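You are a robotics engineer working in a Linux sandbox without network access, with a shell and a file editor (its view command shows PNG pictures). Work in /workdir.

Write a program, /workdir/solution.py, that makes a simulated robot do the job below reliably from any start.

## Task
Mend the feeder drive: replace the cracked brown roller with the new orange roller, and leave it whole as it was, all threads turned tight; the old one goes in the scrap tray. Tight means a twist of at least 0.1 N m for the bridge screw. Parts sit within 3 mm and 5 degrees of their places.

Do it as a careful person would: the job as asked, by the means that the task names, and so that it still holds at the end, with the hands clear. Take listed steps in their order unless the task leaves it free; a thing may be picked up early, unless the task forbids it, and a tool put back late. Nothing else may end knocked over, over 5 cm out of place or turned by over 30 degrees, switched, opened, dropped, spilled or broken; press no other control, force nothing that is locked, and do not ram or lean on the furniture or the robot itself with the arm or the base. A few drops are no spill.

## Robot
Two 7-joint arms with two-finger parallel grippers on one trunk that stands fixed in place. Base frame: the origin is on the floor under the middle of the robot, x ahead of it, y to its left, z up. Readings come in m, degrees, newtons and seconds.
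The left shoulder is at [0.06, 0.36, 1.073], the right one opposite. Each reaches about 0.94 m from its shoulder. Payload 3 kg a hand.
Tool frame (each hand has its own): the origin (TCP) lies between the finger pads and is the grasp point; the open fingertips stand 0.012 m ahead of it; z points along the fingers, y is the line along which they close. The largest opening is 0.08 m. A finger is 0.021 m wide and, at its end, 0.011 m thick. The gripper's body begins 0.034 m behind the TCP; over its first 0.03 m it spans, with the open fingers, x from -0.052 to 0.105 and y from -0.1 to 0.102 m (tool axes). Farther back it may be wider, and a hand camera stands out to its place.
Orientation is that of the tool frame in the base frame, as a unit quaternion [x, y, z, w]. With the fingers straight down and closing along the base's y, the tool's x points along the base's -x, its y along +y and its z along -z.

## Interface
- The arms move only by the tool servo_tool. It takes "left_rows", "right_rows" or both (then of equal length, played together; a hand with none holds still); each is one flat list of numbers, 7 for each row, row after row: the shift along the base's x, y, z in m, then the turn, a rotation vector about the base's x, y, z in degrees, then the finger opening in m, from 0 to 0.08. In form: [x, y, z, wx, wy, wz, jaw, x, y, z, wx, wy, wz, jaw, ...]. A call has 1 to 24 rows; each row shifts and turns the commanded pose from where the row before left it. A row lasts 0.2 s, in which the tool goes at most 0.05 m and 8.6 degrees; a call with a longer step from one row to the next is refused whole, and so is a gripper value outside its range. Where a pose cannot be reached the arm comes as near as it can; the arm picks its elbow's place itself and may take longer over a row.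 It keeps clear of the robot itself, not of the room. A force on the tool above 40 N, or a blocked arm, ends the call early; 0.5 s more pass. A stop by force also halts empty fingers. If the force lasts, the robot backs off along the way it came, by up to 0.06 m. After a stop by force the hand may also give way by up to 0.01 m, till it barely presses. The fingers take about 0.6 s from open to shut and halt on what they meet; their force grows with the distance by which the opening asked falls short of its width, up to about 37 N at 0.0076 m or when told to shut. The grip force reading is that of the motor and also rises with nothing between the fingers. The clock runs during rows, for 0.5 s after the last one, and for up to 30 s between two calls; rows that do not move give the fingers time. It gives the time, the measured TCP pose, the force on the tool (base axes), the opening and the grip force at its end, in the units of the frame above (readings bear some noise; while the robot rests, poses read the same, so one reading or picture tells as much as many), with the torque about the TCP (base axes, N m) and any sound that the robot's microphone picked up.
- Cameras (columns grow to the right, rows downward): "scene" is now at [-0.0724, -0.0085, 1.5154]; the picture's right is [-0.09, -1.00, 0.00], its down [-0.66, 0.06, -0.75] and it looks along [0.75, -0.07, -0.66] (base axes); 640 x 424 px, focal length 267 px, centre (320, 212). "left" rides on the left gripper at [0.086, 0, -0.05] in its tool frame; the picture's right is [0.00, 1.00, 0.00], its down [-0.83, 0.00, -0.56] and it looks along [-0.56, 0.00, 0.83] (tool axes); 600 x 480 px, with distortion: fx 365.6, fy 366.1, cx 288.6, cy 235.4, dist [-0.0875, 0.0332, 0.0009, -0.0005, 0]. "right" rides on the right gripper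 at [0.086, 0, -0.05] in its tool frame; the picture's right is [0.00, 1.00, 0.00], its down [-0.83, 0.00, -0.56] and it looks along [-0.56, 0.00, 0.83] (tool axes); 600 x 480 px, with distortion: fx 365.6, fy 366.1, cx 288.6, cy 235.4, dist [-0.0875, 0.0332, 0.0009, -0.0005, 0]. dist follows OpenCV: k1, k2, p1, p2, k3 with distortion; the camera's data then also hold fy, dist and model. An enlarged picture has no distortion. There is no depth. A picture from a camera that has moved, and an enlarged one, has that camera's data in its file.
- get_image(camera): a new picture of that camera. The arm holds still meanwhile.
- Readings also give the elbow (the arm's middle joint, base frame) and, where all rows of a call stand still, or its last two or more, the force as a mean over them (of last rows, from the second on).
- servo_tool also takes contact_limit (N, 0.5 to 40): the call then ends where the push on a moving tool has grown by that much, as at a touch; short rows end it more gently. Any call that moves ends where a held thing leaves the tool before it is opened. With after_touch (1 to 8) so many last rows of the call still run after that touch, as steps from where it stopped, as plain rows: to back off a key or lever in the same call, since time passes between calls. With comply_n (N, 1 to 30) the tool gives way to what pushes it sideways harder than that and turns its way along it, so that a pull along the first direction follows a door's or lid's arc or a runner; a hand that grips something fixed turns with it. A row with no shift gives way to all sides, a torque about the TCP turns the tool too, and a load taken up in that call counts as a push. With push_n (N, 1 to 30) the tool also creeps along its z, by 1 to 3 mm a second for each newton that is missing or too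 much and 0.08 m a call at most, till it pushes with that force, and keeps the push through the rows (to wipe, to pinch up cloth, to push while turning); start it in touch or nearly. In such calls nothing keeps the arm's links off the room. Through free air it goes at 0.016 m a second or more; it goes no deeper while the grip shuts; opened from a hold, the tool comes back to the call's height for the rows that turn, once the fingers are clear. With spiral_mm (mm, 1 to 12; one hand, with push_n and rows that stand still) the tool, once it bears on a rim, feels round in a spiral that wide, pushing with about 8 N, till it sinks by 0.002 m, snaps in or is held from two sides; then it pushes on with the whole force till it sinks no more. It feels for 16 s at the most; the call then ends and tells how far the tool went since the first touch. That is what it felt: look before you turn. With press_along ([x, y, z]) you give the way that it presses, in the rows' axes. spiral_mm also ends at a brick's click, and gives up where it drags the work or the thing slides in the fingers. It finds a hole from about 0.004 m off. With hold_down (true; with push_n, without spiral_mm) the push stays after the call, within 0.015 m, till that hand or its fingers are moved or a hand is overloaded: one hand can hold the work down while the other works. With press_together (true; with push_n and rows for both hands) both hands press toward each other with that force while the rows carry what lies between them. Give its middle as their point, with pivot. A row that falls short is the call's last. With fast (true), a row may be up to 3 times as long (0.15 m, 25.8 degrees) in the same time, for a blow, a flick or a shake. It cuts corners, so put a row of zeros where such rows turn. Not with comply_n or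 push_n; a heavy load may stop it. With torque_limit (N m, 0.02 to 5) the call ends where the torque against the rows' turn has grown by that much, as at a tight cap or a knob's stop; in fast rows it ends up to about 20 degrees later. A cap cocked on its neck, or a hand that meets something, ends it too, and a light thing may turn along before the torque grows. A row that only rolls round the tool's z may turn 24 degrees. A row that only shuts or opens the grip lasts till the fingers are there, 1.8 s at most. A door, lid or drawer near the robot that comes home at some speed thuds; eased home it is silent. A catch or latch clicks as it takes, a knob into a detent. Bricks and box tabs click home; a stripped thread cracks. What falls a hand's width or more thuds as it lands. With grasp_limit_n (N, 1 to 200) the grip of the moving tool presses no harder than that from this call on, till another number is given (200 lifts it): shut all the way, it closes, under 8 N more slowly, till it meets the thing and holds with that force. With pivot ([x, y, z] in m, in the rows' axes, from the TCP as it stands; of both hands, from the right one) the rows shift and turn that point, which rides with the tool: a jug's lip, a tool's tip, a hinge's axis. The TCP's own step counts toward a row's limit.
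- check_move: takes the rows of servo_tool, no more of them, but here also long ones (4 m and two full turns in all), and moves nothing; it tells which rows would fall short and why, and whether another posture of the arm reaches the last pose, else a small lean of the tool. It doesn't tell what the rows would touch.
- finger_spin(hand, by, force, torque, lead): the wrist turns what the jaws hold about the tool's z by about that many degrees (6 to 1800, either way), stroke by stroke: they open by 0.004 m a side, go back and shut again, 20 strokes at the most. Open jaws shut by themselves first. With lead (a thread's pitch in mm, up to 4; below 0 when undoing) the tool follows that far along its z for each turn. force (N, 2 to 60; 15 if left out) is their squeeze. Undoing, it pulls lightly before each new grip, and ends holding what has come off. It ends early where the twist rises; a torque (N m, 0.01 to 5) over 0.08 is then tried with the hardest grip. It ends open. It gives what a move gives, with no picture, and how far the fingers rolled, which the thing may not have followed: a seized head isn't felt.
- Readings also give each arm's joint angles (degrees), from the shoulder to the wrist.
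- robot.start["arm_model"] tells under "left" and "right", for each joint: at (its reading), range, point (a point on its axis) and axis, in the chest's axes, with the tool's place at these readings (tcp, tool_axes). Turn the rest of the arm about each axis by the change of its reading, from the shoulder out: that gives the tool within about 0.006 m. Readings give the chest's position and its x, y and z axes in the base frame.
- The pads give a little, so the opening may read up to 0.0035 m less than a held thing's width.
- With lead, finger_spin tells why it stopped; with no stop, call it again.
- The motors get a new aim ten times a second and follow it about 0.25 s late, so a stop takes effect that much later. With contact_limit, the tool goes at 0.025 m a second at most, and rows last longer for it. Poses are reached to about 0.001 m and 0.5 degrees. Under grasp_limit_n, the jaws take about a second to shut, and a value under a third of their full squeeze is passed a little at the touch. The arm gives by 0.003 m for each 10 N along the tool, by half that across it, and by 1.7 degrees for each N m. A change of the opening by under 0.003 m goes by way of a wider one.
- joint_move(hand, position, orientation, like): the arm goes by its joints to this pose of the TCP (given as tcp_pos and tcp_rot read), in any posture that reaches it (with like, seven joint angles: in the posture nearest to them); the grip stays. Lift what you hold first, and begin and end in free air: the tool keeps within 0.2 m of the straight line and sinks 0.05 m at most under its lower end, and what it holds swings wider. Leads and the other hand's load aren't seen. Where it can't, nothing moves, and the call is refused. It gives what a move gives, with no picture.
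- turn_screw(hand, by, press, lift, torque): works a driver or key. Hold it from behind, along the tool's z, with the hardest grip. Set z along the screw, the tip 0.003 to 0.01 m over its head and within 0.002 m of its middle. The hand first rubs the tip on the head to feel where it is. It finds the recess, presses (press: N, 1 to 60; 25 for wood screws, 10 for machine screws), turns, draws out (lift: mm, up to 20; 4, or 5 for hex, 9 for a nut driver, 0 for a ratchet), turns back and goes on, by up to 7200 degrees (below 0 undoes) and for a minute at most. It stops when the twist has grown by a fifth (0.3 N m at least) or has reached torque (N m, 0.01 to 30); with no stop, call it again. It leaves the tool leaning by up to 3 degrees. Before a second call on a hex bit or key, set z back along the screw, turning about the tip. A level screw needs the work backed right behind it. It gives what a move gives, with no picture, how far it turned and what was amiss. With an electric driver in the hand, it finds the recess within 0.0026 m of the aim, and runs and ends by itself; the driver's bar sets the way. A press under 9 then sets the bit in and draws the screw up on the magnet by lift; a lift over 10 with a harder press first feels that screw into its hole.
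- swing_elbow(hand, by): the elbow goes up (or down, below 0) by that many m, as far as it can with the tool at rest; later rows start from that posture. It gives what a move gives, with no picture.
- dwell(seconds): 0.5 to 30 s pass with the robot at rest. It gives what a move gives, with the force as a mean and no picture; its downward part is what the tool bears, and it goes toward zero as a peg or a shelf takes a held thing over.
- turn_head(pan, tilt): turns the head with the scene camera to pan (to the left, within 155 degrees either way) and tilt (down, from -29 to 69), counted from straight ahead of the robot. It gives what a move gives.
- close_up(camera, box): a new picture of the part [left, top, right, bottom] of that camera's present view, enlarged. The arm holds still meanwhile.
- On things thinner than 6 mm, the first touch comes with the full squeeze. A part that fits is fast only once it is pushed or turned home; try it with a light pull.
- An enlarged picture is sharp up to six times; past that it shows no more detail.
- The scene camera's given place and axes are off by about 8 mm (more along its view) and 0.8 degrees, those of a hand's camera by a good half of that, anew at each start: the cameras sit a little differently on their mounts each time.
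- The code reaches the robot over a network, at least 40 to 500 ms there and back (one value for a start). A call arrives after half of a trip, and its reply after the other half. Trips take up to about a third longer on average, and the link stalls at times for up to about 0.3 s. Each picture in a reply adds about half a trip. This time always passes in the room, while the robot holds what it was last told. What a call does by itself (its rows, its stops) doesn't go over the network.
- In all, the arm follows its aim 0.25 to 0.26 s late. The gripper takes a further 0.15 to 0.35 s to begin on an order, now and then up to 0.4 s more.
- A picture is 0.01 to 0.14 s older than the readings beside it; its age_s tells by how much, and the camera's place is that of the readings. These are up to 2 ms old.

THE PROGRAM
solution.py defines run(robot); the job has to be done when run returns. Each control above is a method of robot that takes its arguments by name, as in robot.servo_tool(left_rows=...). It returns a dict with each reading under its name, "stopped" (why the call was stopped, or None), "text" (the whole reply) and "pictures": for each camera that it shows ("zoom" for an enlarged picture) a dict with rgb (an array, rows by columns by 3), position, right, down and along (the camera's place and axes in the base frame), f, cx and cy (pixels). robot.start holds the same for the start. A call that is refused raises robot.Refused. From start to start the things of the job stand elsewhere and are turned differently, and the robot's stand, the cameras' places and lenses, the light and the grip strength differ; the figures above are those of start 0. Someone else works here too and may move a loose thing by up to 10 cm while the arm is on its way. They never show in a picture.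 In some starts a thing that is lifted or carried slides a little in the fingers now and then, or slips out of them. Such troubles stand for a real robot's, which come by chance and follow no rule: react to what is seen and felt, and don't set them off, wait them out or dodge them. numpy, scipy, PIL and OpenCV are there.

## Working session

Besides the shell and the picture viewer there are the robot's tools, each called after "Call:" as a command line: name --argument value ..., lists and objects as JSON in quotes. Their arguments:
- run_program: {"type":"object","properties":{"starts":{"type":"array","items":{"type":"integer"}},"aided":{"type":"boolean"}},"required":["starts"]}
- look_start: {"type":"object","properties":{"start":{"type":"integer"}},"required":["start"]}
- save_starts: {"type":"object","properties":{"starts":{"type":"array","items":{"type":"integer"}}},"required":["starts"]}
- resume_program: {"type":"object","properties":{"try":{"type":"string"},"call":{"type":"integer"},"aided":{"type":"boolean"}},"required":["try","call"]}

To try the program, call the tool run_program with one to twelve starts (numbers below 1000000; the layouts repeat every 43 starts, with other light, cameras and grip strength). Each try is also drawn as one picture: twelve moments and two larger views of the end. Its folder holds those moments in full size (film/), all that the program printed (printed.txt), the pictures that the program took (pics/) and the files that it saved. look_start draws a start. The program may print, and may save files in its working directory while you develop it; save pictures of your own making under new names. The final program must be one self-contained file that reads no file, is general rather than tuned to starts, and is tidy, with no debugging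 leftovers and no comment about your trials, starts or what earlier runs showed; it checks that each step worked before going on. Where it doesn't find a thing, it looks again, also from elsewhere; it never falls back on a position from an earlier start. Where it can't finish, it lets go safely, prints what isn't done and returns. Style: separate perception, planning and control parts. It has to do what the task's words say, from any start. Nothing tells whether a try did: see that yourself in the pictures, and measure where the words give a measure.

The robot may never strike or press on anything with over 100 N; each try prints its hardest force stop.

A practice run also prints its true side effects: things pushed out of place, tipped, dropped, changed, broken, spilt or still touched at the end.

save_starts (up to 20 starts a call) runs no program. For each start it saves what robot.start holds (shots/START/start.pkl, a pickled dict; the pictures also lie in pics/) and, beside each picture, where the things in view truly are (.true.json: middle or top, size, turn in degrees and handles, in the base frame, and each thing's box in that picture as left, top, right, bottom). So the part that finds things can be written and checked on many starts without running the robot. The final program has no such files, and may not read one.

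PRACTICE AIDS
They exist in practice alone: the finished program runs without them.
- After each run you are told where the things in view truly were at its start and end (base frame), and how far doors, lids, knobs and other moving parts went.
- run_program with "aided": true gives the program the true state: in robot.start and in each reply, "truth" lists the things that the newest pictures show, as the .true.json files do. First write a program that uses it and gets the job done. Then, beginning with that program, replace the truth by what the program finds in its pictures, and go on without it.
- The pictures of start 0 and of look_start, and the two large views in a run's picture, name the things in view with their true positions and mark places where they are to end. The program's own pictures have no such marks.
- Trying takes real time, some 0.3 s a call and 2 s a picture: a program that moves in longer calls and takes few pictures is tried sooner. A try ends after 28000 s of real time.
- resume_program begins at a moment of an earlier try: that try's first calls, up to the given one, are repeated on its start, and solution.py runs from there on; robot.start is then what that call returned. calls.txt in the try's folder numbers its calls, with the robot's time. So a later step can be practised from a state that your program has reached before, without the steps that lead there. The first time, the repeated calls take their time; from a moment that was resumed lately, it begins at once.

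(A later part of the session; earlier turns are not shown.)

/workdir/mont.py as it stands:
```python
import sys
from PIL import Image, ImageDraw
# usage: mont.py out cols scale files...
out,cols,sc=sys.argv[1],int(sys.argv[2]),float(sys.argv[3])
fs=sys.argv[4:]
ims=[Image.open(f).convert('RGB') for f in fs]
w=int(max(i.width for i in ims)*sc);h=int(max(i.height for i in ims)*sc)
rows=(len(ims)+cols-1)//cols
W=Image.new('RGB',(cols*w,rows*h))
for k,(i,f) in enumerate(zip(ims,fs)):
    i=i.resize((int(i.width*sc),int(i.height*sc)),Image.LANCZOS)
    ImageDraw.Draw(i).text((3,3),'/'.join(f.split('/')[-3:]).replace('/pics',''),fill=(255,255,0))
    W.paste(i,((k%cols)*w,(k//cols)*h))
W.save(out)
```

View /workdir/m.png

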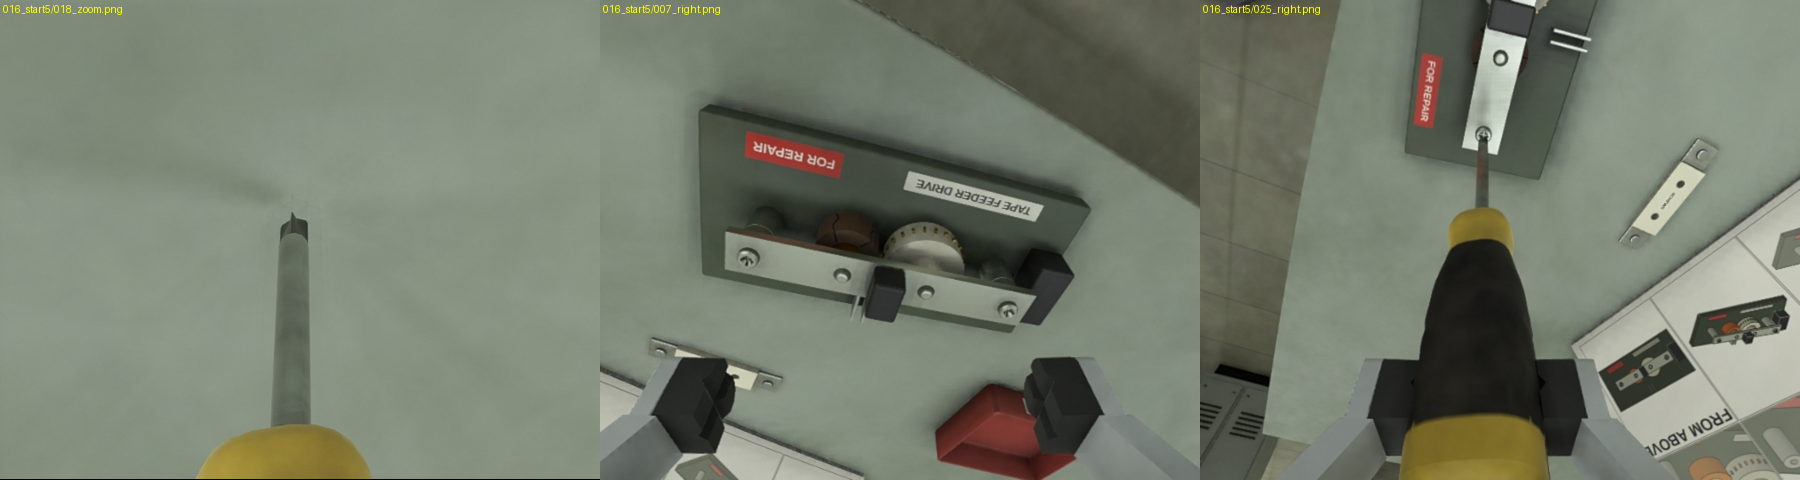

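```bash
cd /workdir && ls && cat dev/core.py && cat dev/x.sh dev/last.sh
```

```text
dev
m.png
mont.py
o.txt
pics
reach.py
runs
shots
solution.py
start0
truth20.txt
import numpy as np, cv2, pickle
from scipy.spatial.transform import Rotation as Rot
from scipy.ndimage import gaussian_filter1d
from scipy.optimize import least_squares
np.set_printoptions(precision=4,suppress=True,linewidth=150)
_LOG=open('log.txt','w')
def log(*a):
    _LOG.write(' '.join(str(x) for x in a)+'\n'); _LOG.flush()

def pose(t=(0,0,0),R=np.eye(3)):
    T=np.eye(4); T[:3,:3]=R; T[:3,3]=t; return T
def turn(axis,deg): return Rot.from_euler(axis,deg,degrees=True).as_matrix()
def twist(x): return pose(x[:3],Rot.from_rotvec(x[3:]).as_matrix())
def untwist(T): return np.r_[T[:3,3],Rot.from_matrix(T[:3,:3]).as_rotvec()]
def apply(T,P): return np.asarray(P,float)@T[:3,:3].T+T[:3,3]
inv=np.linalg.inv
DOWN=np.diag([-1.,1,-1])
def hand_pose(p,yaw=0,tilt=0): return pose(p,turn('z',yaw)@turn('y',tilt)@DOWN)
def yaw_of(T): return np.degrees(np.arctan2(T[1,0],T[0,0]))
MOUNT=pose([.086,0,-.05],Rot.from_matrix(np.array([[0,1,0],[-.8272,0,-.5619],[-.5619,0,.8272]]).T).as_matrix())

class View:
    def __init__(s,p,T=None):
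        s.img=p['rgb'].astype(np.float32)
        s.T=pose(p['position'],Rot.from_matrix(np.array([p['right'],p['down'],p['along']]).T).as_matrix()) if T is None else T
        s.f=np.array([p['f'],p.get('fy',p['f'])]); s.c=np.array([p['cx'],p['cy']]); s.d=np.array(p.get('dist',np.zeros(5)),float)
    def proj(s,P):
        q=(np.asarray(P)-s.T[:3,3])@s.T[:3,:3]
        x,y=q[...,0]/q[...,2],q[...,1]/q[...,2]; r=x*x+y*y; k1,k2,p1,p2,k3=s.d
        g=1+r*(k1+r*(k2+r*k3))
        return np.stack([x*g+2*p1*x*y+p2*(r+2*x*x),y*g+p1*(r+2*y*y)+2*p2*x*y],-1)*s.f+s.c
    def ray(s,uv):
        n=((np.asarray(uv,float)-s.c)/s.f).reshape(-1,1,2)
        n=cv2.undistortPointsIter(n,np.eye(3),s.d,None,None,(3,20,1e-9)).reshape(np.shape(uv))
        return np.concatenate([n,np.ones_like(n[...,:1])],-1)@s.T[:3,:3].T
    def on_plane(s,uv,z):
        d=s.ray(uv); return s.T[:3,3]+d*((z-s.T[2,3])/d[...,2:])
    def sample(s,uv):
        uv=uv.astype(np.float32)-np.float32(.5)
        return cv2.remap(s.img,uv[...,0],uv[...,1],cv2.INTER_CUBIC)

GREY=np.array([1,1,1])/3; RED=np.array([1,-.5,-.5])
def seg(a,b,n,w,inset=.08):
    a=np.array(a,float);b=np.array(b,float);t=np.linspace(inset,1-inset,n)[:,None]
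    return np.hstack([a+(b-a)*t,np.tile((b-a)/np.linalg.norm(b-a),(n,1)),np.tile(w,(n,1))])
def box(u0,u1,v0,v1,z,nu,nv,w):
    c=[(u0,v0,z),(u1,v0,z),(u1,v1,z),(u0,v1,z)]
    return np.vstack([seg(c[i],c[(i+1)%4],nv if i%2 else nu,w) for i in range(4)])
def edges(v,P,T,W,reach,least=4):
    uv=v.proj(P); t=v.proj(P+T*1e-4)-uv; t/=np.linalg.norm(t,axis=1,keepdims=True)
    n=np.stack([-t[:,1],t[:,0]],1)
    s=np.arange(-reach-2,reach+2.01,.5)
    pr=sum(v.sample(uv[:,None]+n[:,None]*s[None,:,None]+t[:,None]*k) for k in(-1,0,1))/3
    g=-gaussian_filter1d((pr*W[:,None]).sum(2),1.2,axis=1,order=1)*2
    i=g[:,4:-4].argmax(1)+4; r=np.arange(len(i))
    a,b,c=g[r,i-1],g[r,i],g[r,i+1]; d=s[i]+.5*np.clip(.5*(a-c)/np.minimum(a-2*b+c,-1e-6),-1,1)
    H,Wd=v.img.shape[:2]
    ok=(b>least)&(i>4)&(i<len(s)-5)&(uv[:,0]>4)&(uv[:,0]<Wd-4)&(uv[:,1]>4)&(uv[:,1]<H-4)
    return uv+n*d[:,None],n,ok
ZP,ZB=.016,.051
LABELS=np.vstack([box(-.08,0,-.0494,-.0382,ZP,16,4,GREY),box(.035,.085,-.0498,-.0358,ZP,10,4,RED)])
PLATE=box(-.11,.11,-.055,.055,ZP-.0015,20,10,-GREY)
BRIDGE=box(-.082,.082,-.012,.012,ZB,24,5,GREY)
def facing_away(E,v,T,margin=0):
    return ((apply(inv(T),v.T[:3,3])-E[:,:3])*np.cross(E[:,3:6],[0,0,1])).sum(1)<margin
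def drive_edges(v,T,bridge=True):
    return np.vstack([LABELS,PLATE[facing_away(PLATE,v,T)]]+([BRIDGE[facing_away(BRIDGE,v,T,.04)]] if bridge else []))
def fit(v,E,T,sigma,reaches=(12,8,5,3,2)):
    sigma=np.array(sigma,float); x=np.zeros(6)
    for reach in reaches:
        M=T@twist(x*sigma)
        e,n,ok=edges(v,apply(M,E[:,:3]),E[:,3:6]@M[:3,:3].T,E[:,6:],reach)
        P,e,n=E[ok,:3],e[ok],n[ok]
        r=least_squares(lambda x:np.r_[((v.proj(apply(T@twist(x*sigma),P))-e)*n).sum(1),x*.2],x,loss='cauchy',f_scale=max(.2,reach/6-.2)); x=r.x
    return T@twist(x*sigma),(np.abs(r.fun[:-6])<.5).sum()/len(E)
FREE=[.01,.01,.01,.02,.02,.04]

class Arm:
    def __init__(s,robot,side):
        s.robot=robot; s.side=side; s.mount=MOUNT.copy()
        s.r=robot.start if side+'_tcp_pos' in robot.start else robot.dwell(seconds=.5)
        s.aim=s.measured(); s.jaw=0 if s.read('grasp_force')>5 else min(.08,s.read('finger_gap')); s.pics=[]
    def read(s,k): return np.array(s.r[s.side+'_'+k])
    def measured(s): return pose(s.read('tcp_pos'),Rot.from_quat(s.read('tcp_rot')).as_matrix())
    @property
    def at(s): return s.aim[:3,3].copy()
    def note(s,tag):
        r=s.r; extra=[l for l in r['text'].split('\n') if not l.startswith(('left_','right_','chest','head','t:','left joints','right joints','truth'))]
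        M=s.measured()
        log(s.side[0],tag,'t=%.1f'%r['t'],np.round(M[:3,3]*1e3,1),'ang',np.round(np.r_[M[:2,2]*57.3,yaw_of(M@pose(R=DOWN))],1),'F',s.read('wrist_force'),'M',s.read('moment'),'gap',s.read('finger_gap'),s.read('grasp_force'),' | '.join(extra).replace("; the commanded pose now lies on the row's line, as far along as the tool got",''))
    def play(s,rows,tag='rows',**k):
        for i in range(0,len(rows),24):
            part=np.array(rows[i:i+24],float)
            s.r=s.robot.servo_tool(**{s.side+'_rows':part.ravel().tolist()},**k); s.note(tag)
            if s.r['stopped'] or 'out of reach' in s.r['text'] or 'push_n' in k or 'comply_n' in k:
                s.aim=s.measured()
                if s.r['stopped']: return False
            else:
                for w in part: s.aim=pose(s.at+w[:3],Rot.from_rotvec(w[3:6],degrees=True).as_matrix()@s.aim[:3,:3])
        return True
    def rows_to(s,T,step=.04,start=None):
        A=s.aim if start is None else start
        d=T[:3,3]-A[:3,3]; w=Rot.from_matrix(T[:3,:3]@A[:3,:3].T).as_rotvec(degrees=True)
        n=int(max(np.linalg.norm(d)/step,np.linalg.norm(w)/8))+1
        return [np.r_[d/n,w/n,s.jaw]]*n
    def still(s,n): return [np.r_[np.zeros(6),s.jaw]]*n
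    def go(s,T,step=.04,hold=3,jaw=None,**k):
        if jaw is not None: s.jaw=jaw
        return s.play(s.rows_to(T,step)+s.still(hold),'go',**k)
    def by(s,d,**k): return s.go(pose(d)@s.aim,**k)
    def grip(s,jaw,**k):
        s.jaw=jaw; return s.play(s.still(2),'grip',**k)
    def call(s,name,**k):
        s.r=getattr(s.robot,name)(hand=s.side,**k); s.aim=s.measured(); s.note(name); return s.r
    def look(s,at=None,width=None):
        T=s.aim@s.mount
        if at is None: r=s.robot.get_image(camera=s.side)
        else:
            u,v=s.last_proj(at); h=width*.8; u=np.clip(u,width/2,600-width/2); v=np.clip(v,h/2,480-h/2)
            r=s.robot.close_up(camera=s.side,box=[float(u-width/2),float(v-h/2),float(u+width/2),float(v+h/2)])
        p=list(r['pictures'].values())[0]; s.truth=r.get('truth'); s.pics.append((p,s.aim.copy(),s.measured(),s.mount.copy()))
        return View(p,T)
    def last_proj(s,P):
        q=apply(inv(s.aim@s.mount),P); return q[:2]/q[2]*365.8+[288.6,235.4]
    def view_pose(s,P,yaw,tilt,dist):
        T=hand_pose([0,0,0],yaw,tilt); C=T@s.mount
        T[:3,3]=np.array(P)-C[:3,2]*dist-C[:3,3]; return T
def truth(tl,name):
    return [t for t in tl if name in t['name']]
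def show(tl,*names):
    for t in tl or []:
        if any(n in t['name']+' ' for n in names): log('      ',t['name'],t.get('centre'),t.get('yaw'),t.get('tilt'),t.get('foot_top_z'))
class Scene:
    def __init__(s,robot): s.robot=robot; s.v=View(robot.get_image(camera='scene')['pictures']['scene'])
    def zoom(s,P,w=60,*names):
        u,v=s.v.proj(P); h=w*424/640
        r=s.robot.close_up(camera='scene',box=[float(u-w/2),float(v-h/2),float(u+w/2),float(v+h/2)]); show(r.get('truth'),*names); s.truth=r.get('truth')
        return View(r['pictures']['zoom'])
def calibrate(samples,T0,mount):
    """samples: (hand pose, drive pose in camera)"""
    def res(x):
        M=mount@twist(x[:6]); B=pose(T0[:3,3]+x[6:9],turn('z',yaw_of(T0)+np.degrees(x[9])))
        return np.concatenate([untwist(inv(B)@H@M@C)/([.0003]*3+[.002]*3) for H,C in samples]+[x[:6]/([.006]*3+[.01]*3)])
    r=least_squares(res,np.zeros(10),x_scale=.001); x=r.x
    return mount@twist(x[:6]),pose(T0[:3,3]+x[6:9],turn('z',yaw_of(T0)+np.degrees(x[9]))),r.fun[:-6].reshape(-1,6)*([.3]*3+[.115]*3)
def quick_cal(A,T0,yaws=(60,0,-70)):
    S=[]
    for yw in yaws:
        A.go(A.view_pose(apply(T0,[0,-.01,.02]),yw,0,.21)); v=A.look(); T,q=fit(v,drive_edges(v,T0),T0,FREE); log('q',q); S.append((A.measured(),inv(v.T)@T))
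    M,B,r=calibrate(S,T0,MOUNT); M[2,3]+=B[2,3]-.74; B[2,3]=.74; A.mount=M; log('mount',repr(untwist(inv(MOUNT)@M).round(5).tolist()),B[:3,3],yaw_of(B)); return B
LEVEL=[.01,.01,.01,.002,.002,.04]
def drive(A,B,bridge=True):
    v=A.look(); T,q=fit(v,drive_edges(v,B,bridge),B,LEVEL); log('drive',np.round(T[:3,3]*1e3,2),round(yaw_of(T),2),round(q,2)); return T

def pads(gap):
    a,b,z1,z2,s1,s3=.0086,-.0081,.01084,-.0048,.0094,.008; out=[]
    for sg in(1,-1):
        y=lambda s:sg*(gap/2+s)
        L=[((a,y(.002),z1),(a,y(s1-.001),z1),5),((a,y(s1),z1),(a+.0001,y(s1),z2),10),((a+.0001,y(s3),z2),(b,y(s3),z2),8),((b,y(s3-.001),z2),(b,y(.003),z2),5)]
        for p,q,n in L: out.append(seg(p,q,n,-GREY,.12) if sg<0 else seg(q,p,n,-GREY,.12))
    return np.vstack(out)
def coarse_shift(v,E,T,reach=32):
    P=apply(T,E[:,:3]); uv=v.proj(P); t=v.proj(P+E[:,3:6]@T[:3,:3].T*1e-4)-uv; t/=np.linalg.norm(t,axis=1,keepdims=True); n=np.stack([-t[:,1],t[:,0]],1)
    g=np.mgrid[-reach:reach+1:1.5,-reach:reach+1:1.5].reshape(2,-1).T
    s=((v.sample(uv[None]+g[:,None]-n*1.5)-v.sample(uv[None]+g[:,None]+n*1.5))*E[:,6:]).sum(2)
    d=g[np.clip(s,-20,20).sum(1).argmax()]
    c=P.mean(0); z=apply(inv(v.T),c)[2]; u=v.proj(c)
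    return pose((v.ray(u+d)-v.ray(u))*z)@T
def finger_cal(A,v):
    E=pads(float(A.read('finger_gap'))); T=v.T@inv(A.mount)
    T,q=fit(v,E,coarse_shift(v,E,T),[.005,.005,.005,1e-5,1e-5,.01]); A.mount=inv(T)@v.T; return q
def hand_cal(A,B):
    ups=[]
    for k in range(2):
        A.go(A.view_pose(apply(B,[0,-.01,.02]),yaw_of(B)+90+(k-.5)*30,0,.21)); v=A.look(); E=drive_edges(v,B)
        T,q=fit(v,E,coarse_shift(v,E,B),FREE); ups.append(((inv(v.T)@T)[:3,2],A.measured()[2,:3]))
        Rm=Rot.align_vectors([np.mean([u[1] for u in ups],0)],[A.mount[:3,:3]@np.mean([u[0] for u in ups],0)])[0].as_matrix()
        A.mount[:3,:3]=Rm@A.mount[:3,:3]; C=inv(v.T)@T
        q2=finger_cal(A,v); T=A.measured()@A.mount@C; B=pose(T[:3,3],turn('z',yaw_of(T)))
        log('cal',round(q,2),round(q2,2),np.round(A.mount[:3,3]*1e3,2),np.round(B[:3,3]*1e3,1),round(yaw_of(B),2))
    return B
def level(T): return pose(T[:3,3],turn('z',yaw_of(T)))
def drive(A,B,bridge=True):
    A.aim[:3,:3]=A.measured()[:3,:3]
    v=A.look(); E=drive_edges(v,B,bridge); T,q=fit(v,E,B,LEVEL,(6,4,2,2)); log('   drive',np.round(T[:3,3]*1e3,2),round(yaw_of(T),2),round(q,2)); return level(T)
def tip_ray(A,guess):
    v=A.look(apply(A.aim,guess),200); g=v.img.mean(2); P=apply(A.aim,guess); k=v.f[0]/apply(inv(v.T),P)[2]*.001
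    b=cv2.blur(g,(int(3*k),int(3*k))); d=int(6*k); e=int(5*k)
    resp=np.minimum(np.minimum(np.roll(b,d,1),np.roll(b,-d,1)),np.roll(b,e,0))-b
    y,x=np.unravel_index(resp.argmax(),g.shape)
    m=g[y-d:y+d,x-d:x+d]<b[y,x]+resp[y,x]/2
    w=m.sum(1); top=np.argmax(w>2.5*k); rows=m[top+int(1.5*k):top+int(4*k)]
    uv=np.array([x-d+np.nonzero(rows)[1].mean()+.5,y-d+top-.2*k]); log('   tip px',uv,resp.max(),k)
    return inv(A.aim)[:3,:3]@v.ray(uv)
def measure_tip(A,spot,table):
    A.go(hand_pose([*spot,1.0])); A.go(hand_pose([*spot,table+.19])); ray=tip_ray(A,[0,0,.18])
    A.play([np.r_[0,0,-.002,0,0,0,0]]*12,'touch',contact_limit=3); depth=A.measured()[2,3]-table
    A.by([0,0,.09]); o=A.mount[:3,3]; tip=o+ray*(depth-o[2])/ray[2]; log('tip',tip*1e3); return tip
def roll(A,tip,deg,step=24,head=0,tail=0,lift=0,**k):
    n=int(np.ceil(abs(deg)/step)); z=A.aim[:3,2]
    rows=[np.r_[0,0,lift,0,0,0,0]]*head+[np.r_[0,0,0,-z*deg/n,0]]*n+A.still(tail)
    A.r=A.robot.servo_tool(right_rows=np.ravel(rows).tolist(),pivot=(A.aim[:3,:3]@tip).tolist(),**k); A.aim=A.measured(); A.note('roll')
def tip_to(A,tip,P,yaw,**k):
    T=hand_pose([0,0,0],yaw); T[:3,3]=P-T[:3,:3]@tip; return A.go(T,**k)
def hyaw(A): return yaw_of(A.aim@pose(R=DOWN))
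def undo(A,tip,B,u,S=284):
    tip_to(A,tip,apply(B,[u,0,.085]),0)
    lo=A.read('joint angles')[6]-119+22; tip_to(A,tip,apply(B,[u,0,.085]),lo,hold=0)
    for i in range(7):
        h=.056+min(.004,i*.00075)
        tip_to(A,tip,apply(B,[u,0,h+.003]),lo); B=drive(A,B); tip_to(A,tip,apply(B,[u,0,h+.001]),lo,hold=0)
        roll(A,tip,S,head=4,tail=2,push_n=8); log('   in',np.round(apply(inv(B)@A.aim,tip)*1e3,1)); show(A.r.get('truth'),'screw ')
        roll(A,tip,-S,head=2,lift=.0055)
    tip_to(A,tip,apply(B,[u,0,.085]),0); return B
#!/bin/bash
cat /workdir/dev/core.py - > /workdir/solution.py
#!/bin/bash
cd /workdir; d=$(ls -d runs/* | tail -1); f=$(find $d -name log.txt); cut -c1-${W:-420} $f; tail -5 $d/printed.txt
python3 mont.py m.png ${C:-3} ${S:-1} $(ls $d/pics/*.png | grep -v 000_ | grep -v _scene| tail -${N:-6})
```

```bash
cd /workdir && sed -n '/^def run/,$p' solution.py && cat truth20.txt | head -150 && ls runs
```

```text
def run(robot):
    R=Arm(robot,'right'); L=Arm(robot,'left')
    b=truth(robot.start['truth'],'base')[0]; c=np.array(b['centre']); B=pose([c[0],c[1],.74],turn('z',b['yaw']))
    sd=np.array(truth(robot.start['truth'],'driver')[0]['handles'][0])
    L.go(hand_pose([.45,.42,1.1]))
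    R.go(hand_pose([c[0],c[1],.95]))
    B=hand_cal(R,B); table=B[2,3]; log('mount',repr(untwist(R.mount).round(6).tolist()))
    R.go(hand_pose([.65,-.15,1.0]))
    R.go(hand_pose(sd+[0,0,.08])); R.go(hand_pose(sd+[0,0,.021]),step=.02); R.grip(0); home=R.aim.copy(); R.by([0,0,.09],step=.02)
    tip=measure_tip(R,[.65,-.3],table)
    for u in(.07,-.07): B=undo(R,tip,B,u); R.look(apply(B,[u,0,.056]),100); show(R.truth,'screw ')
    R.go(pose([0,0,.09])@home); R.go(pose([0,0,.05])@home,step=.01,contact_limit=6); R.go(home,step=.01,contact_limit=6); R.grip(.08); R.by([0,0,.08])
    R.go(hand_pose([.65,-.1,1.0])); R.go(hand_pose(apply(B,[0,0,.11]),yaw_of(B)+90),jaw=.03); B=drive(R,B)
    R.go(hand_pose(apply(B,[0,0,.0675]),yaw_of(B)+90),step=.02); R.grip(0); R.look()
    for i in range(3): R.by([0,0,.005]); 
    R.by([0,0,.03]); R.look(); show(R.truth,'screw ','bridge','base')
    Scene(robot).zoom(apply(B,[0,0,.05]),80,'screw ','bridge','base')
dict_keys(['stopped', 'text', 't', 'left_tcp_pos', 'left_tcp_rot', 'left_wrist_force', 'left_moment', 'left_finger_gap', 'left_grasp_force', 'left_joint angles', 'left_elbow', 'right_tcp_pos', 'right_tcp_rot', 'right_wrist_force', 'right_moment', 'right_finger_gap', 'right_grasp_force', 'right_joint angles', 'right_elbow', 'chest position', 'chest axes', 'head pan, tilt', 'pictures'])
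None
0 [0.5041, 0.1441, 1.0164] [0.5129, -0.3462, 1.0387] [0.0004, 0.0002, 1.0738] [-5.3, 41.3]
     brass spacer [0.844, -0.18, 0.781] [0.02, 0.02, 0.009] -36.0 0 [0.777, 0.786] 
     bridge screw [0.883, -0.208, 0.789] [0.011, 0.011, 0.013] -36.0 0 [0.783, 0.796] 
     cracked brown roller [0.844, -0.18, 0.768] [0.036, 0.036, 0.018] -36.0 0 [0.759, 0.777] 
     cross screwdriver [0.832, -0.356, 0.846] [0.204, 0.034, 0.031] -107.0 87 [0.743, 0.949] [[0.833, -0.352, 0.903]]
     feeder drive base [0.826, -0.167, 0.767] [0.22, 0.11, 0.055] -36.0 0 [0.74, 0.795] 
     new orange roller [0.697, -0.413, 0.749] [0.036, 0.036, 0.018] -144.0 0 [0.74, 0.758] 
     scrap tray [0.78, 0.055, 0.755] [0.13, 0.1, 0.03] 74.0 0 [0.74, 0.77] 
     steel bridge [0.826, -0.167, 0.797] [0.164, 0.024, 0.021] -36.0 0 [0.787, 0.808] 
     tape sprocket [0.808, -0.154, 0.772] [0.046, 0.046, 0.027] -36.0 0 [0.759, 0.786] 
1 [0.5889, 0.2377, 1.0511] [0.5104, -0.2352, 1.0562] [0.0004, 0.0005, 1.0728] [2.0, 42.8]
     brass spacer [0.713, -0.038, 0.781] [0.02, 0.02, 0.009] -139.0 0 [0.777, 0.786] 
     bridge screw [0.677, -0.069, 0.789] [0.011, 0.011, 0.013] -139.0 0 [0.783, 0.796] 
     cracked brown roller [0.713, -0.038, 0.768] [0.036, 0.036, 0.018] -139.0 0 [0.759, 0.777] 
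     cross screwdriver [0.832, -0.255, 0.846] [0.204, 0.034, 0.031] -107.0 87 [0.743, 0.949] [[0.833, -0.251, 0.903]]
     feeder drive base [0.73, -0.023, 0.767] [0.22, 0.11, 0.055] -139.0 0 [0.74, 0.795] 
     new orange roller [0.701, -0.25, 0.749] [0.036, 0.036, 0.018] -16.0 0 [0.74, 0.758] 
     scrap tray [0.85, 0.3, 0.755] [0.13, 0.1, 0.03] -90.0 0 [0.74, 0.77] 
     steel bridge [0.73, -0.023, 0.797] [0.164, 0.024, 0.021] -139.0 0 [0.787, 0.808] 
     tape sprocket [0.747, -0.008, 0.772] [0.046, 0.046, 0.027] -139.0 0 [0.759, 0.786] 
2 [0.5604, 0.1873, 1.0581] [0.6017, -0.2634, 1.0829] [-0.0004, 0.0009, 1.0725] [1.3, 42.7]
     brass spacer [0.719, 0.014, 0.781] [0.02, 0.02, 0.009] -83.0 0 [0.777, 0.786] 
     bridge screw [0.725, -0.033, 0.789] [0.011, 0.011, 0.013] -83.0 0 [0.783, 0.796] 
     cracked brown roller [0.719, 0.014, 0.768] [0.036, 0.036, 0.018] -83.0 0 [0.759, 0.777] 
     cross screwdriver [0.782, -0.306, 0.846] [0.204, 0.034, 0.031] -107.0 87 [0.743, 0.949] [[0.783, -0.302, 0.903]]
     feeder drive base [0.716, 0.037, 0.767] [0.22, 0.11, 0.055] -83.0 0 [0.74, 0.795] 
     new orange roller [0.629, -0.269, 0.749] [0.036, 0.036, 0.018] 97.0 0 [0.74, 0.758] 
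     scrap tray [0.8, 0.25, 0.755] [0.13, 0.1, 0.03] -90.0 0 [0.74, 0.77] 
     steel bridge [0.716, 0.037, 0.797] [0.164, 0.024, 0.021] -83.0 0 [0.787, 0.808] 
     tape sprocket [0.713, 0.059, 0.772] [0.046, 0.046, 0.027] -83.0 0 [0.759, 0.786] 
3 [0.5269, 0.2486, 1.0815] [0.4942, -0.1951, 1.0854] [0.0005, 0.0003, 1.0733] [5.5, 45.0]
     brass spacer [0.713, 0.031, 0.781] [0.02, 0.02, 0.009] -40.0 0 [0.777, 0.786] 
     bridge screw [0.749, 0.0, 0.789] [0.011, 0.011, 0.013] -40.0 0 [0.783, 0.796] 
     cracked brown roller [0.713, 0.031, 0.768] [0.036, 0.036, 0.018] -40.0 0 [0.759, 0.777] 
     cross screwdriver [0.782, -0.306, 0.846] [0.204, 0.034, 0.031] -107.0 87 [0.743, 0.949] [[0.783, -0.302, 0.903]]
     feeder drive base [0.696, 0.046, 0.767] [0.22, 0.11, 0.055] -40.0 0 [0.74, 0.795] 
     new orange roller [0.733, -0.215, 0.749] [0.036, 0.036, 0.018] 180.0 0 [0.74, 0.758] 
     scrap tray [0.8, 0.25, 0.755] [0.13, 0.1, 0.03] -90.0 0 [0.74, 0.77] 
     steel bridge [0.696, 0.046, 0.797] [0.164, 0.024, 0.021] -40.0 0 [0.787, 0.808] 
     tape sprocket [0.679, 0.06, 0.772] [0.046, 0.046, 0.027] -40.0 0 [0.759, 0.786] 
4 [0.6073, 0.2309, 1.0649] [0.6196, -0.3104, 1.0516] [0.0002, -0.0002, 1.073] [-10.8, 45.7]
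     bridge screw [0.671, -0.116, 0.789] [0.011, 0.011, 0.013] -86.0 0 [0.783, 0.796] 
     cracked brown roller [0.667, -0.069, 0.768] [0.036, 0.036, 0.018] -86.0 0 [0.759, 0.777] 
     cross screwdriver [0.782, -0.406, 0.846] [0.204, 0.034, 0.031] -107.0 87 [0.743, 0.949] [[0.783, -0.402, 0.903]]
     feeder drive base [0.665, -0.046, 0.767] [0.22, 0.11, 0.055] -86.0 0 [0.74, 0.795] 
     leaflet [0.977, -0.227, 0.873] [0.42, 0.193, 0.265] -91.0 0 [0.74, 1.005] 
     new orange roller [0.674, -0.397, 0.749] [0.036, 0.036, 0.018] 113.0 0 [0.74, 0.758] 
     scrap tray [0.8, 0.15, 0.755] [0.13, 0.1, 0.03] -90.0 0 [0.74, 0.77] 
     steel bridge [0.665, -0.046, 0.797] [0.164, 0.024, 0.021] -86.0 0 [0.787, 0.808] 
     tape sprocket [0.664, -0.024, 0.772] [0.046, 0.046, 0.027] -86.0 0 [0.759, 0.786] 
5 [0.6159, 0.2419, 1.0401] [0.4799, -0.1976, 1.0717] [0.0005, 0.0003, 1.073] [5.9, 45.0]
     brass spacer [0.651, 0.007, 0.781] [0.02, 0.02, 0.009] -78.0 0 [0.777, 0.786] 
     bridge screw [0.661, -0.04, 0.789] [0.011, 0.011, 0.013] -78.0 0 [0.783, 0.796] 
     cracked brown roller [0.651, 0.007, 0.768] [0.036, 0.036, 0.018] -78.0 0 [0.759, 0.777] 
     cross screwdriver [0.782, -0.306, 0.846] [0.204, 0.034, 0.031] -107.0 87 [0.743, 0.949] [[0.783, -0.302, 0.903]]
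     feeder drive base [0.647, 0.029, 0.767] [0.22, 0.11, 0.055] -78.0 0 [0.74, 0.795] 
     new orange roller [0.718, -0.181, 0.749] [0.036, 0.036, 0.018] -25.0 0 [0.74, 0.758] 
     scrap tray [0.8, 0.25, 0.755] [0.13, 0.1, 0.03] -90.0 0 [0.74, 0.77] 
     steel bridge [0.647, 0.029, 0.797] [0.164, 0.024, 0.021] -78.0 0 [0.787, 0.808] 
     tape sprocket [0.642, 0.051, 0.772] [0.046, 0.046, 0.027] -78.0 0 [0.759, 0.786] 
6 [0.5483, 0.1611, 1.0399] [0.4846, -0.3049, 1.0423] [-0.0013, 0.0002, 1.0731] [-6.5, 42.5]
     brass spacer [0.751, -0.183, 0.781] [0.02, 0.02, 0.009] -45.0 0 [0.777, 0.786] 
     bridge screw [0.785, -0.216, 0.789] [0.011, 0.011, 0.013] -45.0 0 [0.783, 0.796] 
     cracked brown roller [0.751, -0.183, 0.768] [0.036, 0.036, 0.018] -45.0 0 [0.759, 0.777] 
     cross screwdriver [0.832, -0.356, 0.846] [0.204, 0.034, 0.031] -107.0 87 [0.743, 0.949] [[0.833, -0.352, 0.903]]
     feeder drive base [0.735, -0.167, 0.767] [0.22, 0.11, 0.055] -45.0 0 [0.74, 0.795] 
     new orange roller [0.646, -0.349, 0.749] [0.036, 0.036, 0.018] 78.0 0 [0.74, 0.758] 
     scrap tray [0.85, 0.2, 0.755] [0.13, 0.1, 0.03] -90.0 0 [0.74, 0.77] 
     steel bridge [0.735, -0.167, 0.797] [0.164, 0.024, 0.021] -45.0 0 [0.787, 0.808] 
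     tape sprocket [0.719, -0.151, 0.772] [0.046, 0.046, 0.027] -45.0 0 [0.759, 0.786] 
7 [0.4959, 0.2371, 0.9959] [0.5707, -0.3446, 1.0244] [0.0011, -0.0006, 1.0731] [3.8, 44.4]
     brass spacer [0.685, -0.047, 0.781] [0.02, 0.02, 0.009] -68.0 0 [0.777, 0.786] 
     bridge screw [0.703, -0.091, 0.789] [0.011, 0.011, 0.013] -68.0 0 [0.783, 0.796] 
     cracked brown roller [0.685, -0.047, 0.768] [0.036, 0.036, 0.018] -68.0 0 [0.759, 0.777] 
     cross screwdriver [0.782, -0.306, 0.846] [0.204, 0.034, 0.031] -107.0 87 [0.743, 0.949] [[0.783, -0.302, 0.903]]
     feeder drive base [0.677, -0.026, 0.767] [0.22, 0.11, 0.055] -68.0 0 [0.74, 0.795] 
     new orange roller [0.685, -0.271, 0.749] [0.036, 0.036, 0.018] -131.0 0 [0.74, 0.758] 
     scrap tray [0.8, 0.25, 0.755] [0.13, 0.1, 0.03] -90.0 0 [0.74, 0.77] 
     steel bridge [0.677, -0.026, 0.797] [0.164, 0.024, 0.021] -68.0 0 [0.787, 0.808] 
     tape sprocket [0.668, -0.005, 0.772] [0.046, 0.046, 0.027] -68.0 0 [0.759, 0.786] 
8 [0.565, 0.2329, 1.0278] [0.6202, -0.2012, 1.0011] [-0.0007, -0.0002, 1.0741] [-3.8, 43.0]
     brass spacer [0.767, -0.011, 0.781] [0.02, 0.02, 0.009] -93.0 0 [0.777, 0.786] 
     bridge screw [0.764, -0.059, 0.789] [0.011, 0.011, 0.013] -93.0 0 [0.783, 0.796] 
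     cracked brown roller [0.767, -0.011, 0.768] [0.036, 0.036, 0.018] -93.0 0 [0.759, 0.777] 
     cross screwdriver [0.832, -0.255, 0.846] [0.204, 0.034, 0.031] -107.0 87 [0.743, 0.949] [[0.833, -0.251, 0.903]]
     feeder drive base [0.768, 0.011, 0.767] [0.22, 0.11, 0.055] -93.0 0 [0.74, 0.795] 
     new orange roller [0.687, -0.245, 0.749] [0.036, 0.036, 0.018] -51.0 0 [0.74, 0.758] 
     scrap tray [0.85, 0.3, 0.755] [0.13, 0.1, 0.03] -90.0 0 [0.74, 0.77] 
     steel bridge [0.768, 0.011, 0.797] [0.164, 0.024, 0.021] -93.0 0 [0.787, 0.808] 
     tape sprocket [0.769, 0.034, 0.772] [0.046, 0.046, 0.027] -93.0 0 [0.759, 0.786] 
9 [0.6289, 0.2626, 1.0877] [0.5161, -0.3129, 1.0866] [-0.0011, -0.0007, 1.0718] [-3.1, 41.9]
     brass spacer [0.727, -0.088, 0.781] [0.02, 0.02, 0.009] -87.0 0 [0.777, 0.786] 
     bridge screw [0.73, -0.135, 0.789] [0.011, 0.011, 0.013] -87.0 0 [0.783, 0.796] 
     cracked brown roller [0.727, -0.088, 0.768] [0.036, 0.036, 0.018] -87.0 0 [0.759, 0.777] 
     cross screwdriver [0.832, -0.355, 0.846] [0.204, 0.034, 0.031] -107.0 87 [0.743, 0.949] [[0.833, -0.351, 0.903]]
     feeder drive base [0.726, -0.065, 0.767] [0.22, 0.11, 0.055] -87.0 0 [0.74, 0.795] 
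     new orange roller [0.656, -0.273, 0.749] [0.036, 0.036, 0.018] 142.0 0 [0.74, 0.758] 
     scrap tray [0.85, 0.2, 0.755] [0.13, 0.1, 0.03] -90.0 0 [0.74, 0.77] 
     steel bridge [0.726, -0.065, 0.797] [0.164, 0.024, 0.021] -87.0 0 [0.787, 0.808] 
     tape sprocket [0.725, -0.043, 0.772] [0.046, 0.046, 0.027] -87.0 0 [0.759, 0.786] 
10 [0.6064, 0.288, 1.0355] [0.5392, -0.2752, 1.0847] [-0.0003, -0.0002, 1.0732] [0.7, 42.6]
     brass spacer [0.742, -0.024, 0.781] [0.02, 0.02, 0.009] -93.0 0 [0.777, 0.786] 
     bridge screw [0.74, -0.072, 0.789] [0.011, 0.011, 0.013] -93.0 0 [0.783, 0.796] 
     cracked brown roller [0.742, -0.024, 0.768] [0.036, 0.036, 0.018] -93.0 0 [0.759, 0.777] 
     cross screwdriver [0.832, -0.255, 0.846] [0.204, 0.034, 0.031] -107.0 87 [0.743, 0.949] [[0.833, -0.251, 0.903]]
     feeder drive base [0.743, -0.002, 0.767] [0.22, 0.11, 0.055] -93.0 0 [0.74, 0.795] 
     new orange roller [0.667, -0.179, 0.749] [0.036, 0.036, 0.018] 127.0 0 [0.74, 0.758] 
     scrap tray [0.85, 0.3, 0.755] [0.13, 0.1, 0.03] -90.0 0 [0.74, 0.77] 
     steel bridge [0.743, -0.002, 0.797] [0.164, 0.024, 0.021] -93.0 0 [0.787, 0.808] 
     tape sprocket [0.744, 0.021, 0.772] [0.046, 0.046, 0.027] -93.0 0 [0.759, 0.786] 
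11 [0.6814, 0.1511, 1.0261] [0.5194, -0.3859, 1.0447] [0.0004, 0.0006, 1.0728] [-10.1, 45.9]
     bridge screw [0.64, -0.131, 0.789] [0.011, 0.011, 0.013] -105.0 0 [0.783, 0.796] 
     cracked brown roller [0.652, -0.085, 0.768] [0.036, 0.036, 0.018] -105.0 0 [0.759, 0.777] 
     cross screwdriver [0.782, -0.405, 0.846] [0.204, 0.034, 0.031] -107.0 87 [0.743, 0.949] [[0.783, -0.401, 0.903]]
     feeder drive base [0.657, -0.064, 0.767] [0.22, 0.11, 0.055] -105.0 0 [0.74, 0.795] 
     new orange roller [0.612, -0.413, 0.749] [0.036, 0.036, 0.018] -107.0 0 [0.74, 0.758] 
     scrap tray [0.8, 0.15, 0.755] [0.13, 0.1, 0.03] -90.0 0 [0.74, 0.77] 
     steel bridge [0.657, -0.064, 0.797] [0.164, 0.024, 0.021] -105.0 0 [0.787, 0.808] 
     tape sprocket [0.663, -0.042, 0.772] [0.046, 0.046, 0.027] -105.0 0 [0.759, 0.786] 
12 [0.5919, 0.2273, 1.0322] [0.5989, -0.3275, 1.0111] [-0.0002, 0.0011, 1.0721] [-2.2, 44.4]
     brass spacer [0.755, -0.026, 0.781] [0.02, 0.02, 0.009] -116.0 0 [0.777, 0.786] 
     bridge screw [0.735, -0.068, 0.789] [0.011, 0.011, 0.013] -116.0 0 [0.783, 0.796] 
     cracked brown roller [0.755, -0.026, 0.768] [0.036, 0.036, 0.018] -116.0 0 [0.759, 0.777] 
     cross screwdriver [0.782, -0.306, 0.846] [0.204, 0.034, 0.031] -107.0 87 [0.743, 0.949] [[0.783, -0.302, 0.903]]
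     feeder drive base [0.765, -0.005, 0.767] [0.22, 0.11, 0.055] -116.0 0 [0.74, 0.795] 
     new orange roller [0.688, -0.18, 0.749] [0.036, 0.036, 0.018] -73.0 0 [0.74, 0.758] 
     scrap tray [0.8, 0.25, 0.755] [0.13, 0.1, 0.03] -90.0 0 [0.74, 0.77] 
     steel bridge [0.765, -0.005, 0.797] [0.164, 0.024, 0.021] -116.0 0 [0.787, 0.808] 
     tape sprocket [0.775, 0.015, 0.772] [0.046, 0.046, 0.027] -116.0 0 [0.759, 0.786] 
13 [0.6683, 0.1809, 1.0813] [0.5183, -0.2177, 0.9919] [-0.0001, -0.0006, 1.0734] [-3.4, 44.6]
     brass spacer [0.706, -0.038, 0.781] [0.02, 0.02, 0.009] -73.0 0 [0.777, 0.786] 
     bridge screw [0.72, -0.084, 0.789] [0.011, 0.011, 0.013] -73.0 0 [0.783, 0.796] 
     cracked brown roller [0.706, -0.038, 0.768] [0.036, 0.036, 0.018] -73.0 0 [0.759, 0.777] 
     cross screwdriver [0.782, -0.306, 0.846] [0.204, 0.034, 0.031] -107.0 87 [0.743, 0.949] [[0.783, -0.302, 0.903]]
     feeder drive base [0.7, -0.016, 0.767] [0.22, 0.11, 0.055] -73.0 0 [0.74, 0.795] 
     new orange roller [0.673, -0.286, 0.749] [0.036, 0.036, 0.018] -115.0 0 [0.74, 0.758] 
     scrap tray [0.8, 0.25, 0.755] [0.13, 0.1, 0.03] -90.0 0 [0.74, 0.77] 
     steel bridge [0.7, -0.016, 0.797] [0.164, 0.024, 0.021] -73.0 0 [0.787, 0.808] 
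     tape sprocket [0.693, 0.005, 0.772] [0.046, 0.046, 0.027] -73.0 0 [0.759, 0.786] 
14 [0.6324, 0.164, 1.0145] [0.5457, -0.3495, 1.0579] [0.0007, 0.0008, 1.073] [0.3, 42.7]
     brass spacer [0.724, -0.095, 0.781] [0.02, 0.02, 0.009] -65.0 0 [0.777, 0.786] 
     bridge screw [0.744, -0.138, 0.789] [0.011, 0.011, 0.013] -65.0 0 [0.783, 0.796] 
     cracked brown roller [0.724, -0.095, 0.768] [0.036, 0.036, 0.018] -65.0 0 [0.759, 0.777] 
     cross screwdriver [0.782, -0.356, 0.846] [0.204, 0.034, 0.031] -107.0 87 [0.743, 0.949] [[0.783, -0.352, 0.903]]
     feeder drive base [0.715, -0.075, 0.767] [0.22, 0.11, 0.055] -65.0 0 [0.74, 0.795] 
     new orange roller [0.766, -0.238, 0.749] [0.036, 0.036, 0.018] 18.0 0 [0.74, 0.758] 
     scrap tray [0.8, 0.2, 0.755] [0.13, 0.1, 0.03] -90.0 0 [0.74, 0.77] 
     steel bridge [0.715, -0.075, 0.797] [0.164, 0.024, 0.021] -65.0 0 [0.787, 0.808] 
002_start2
003_start2
004_start2
005_start5
006_start5
007_start5
008_start5
009_start5
010_start5
011_start5
012_start5
013_start5
014_start5
015_start19
015_start5
015_start7
016_start5
```

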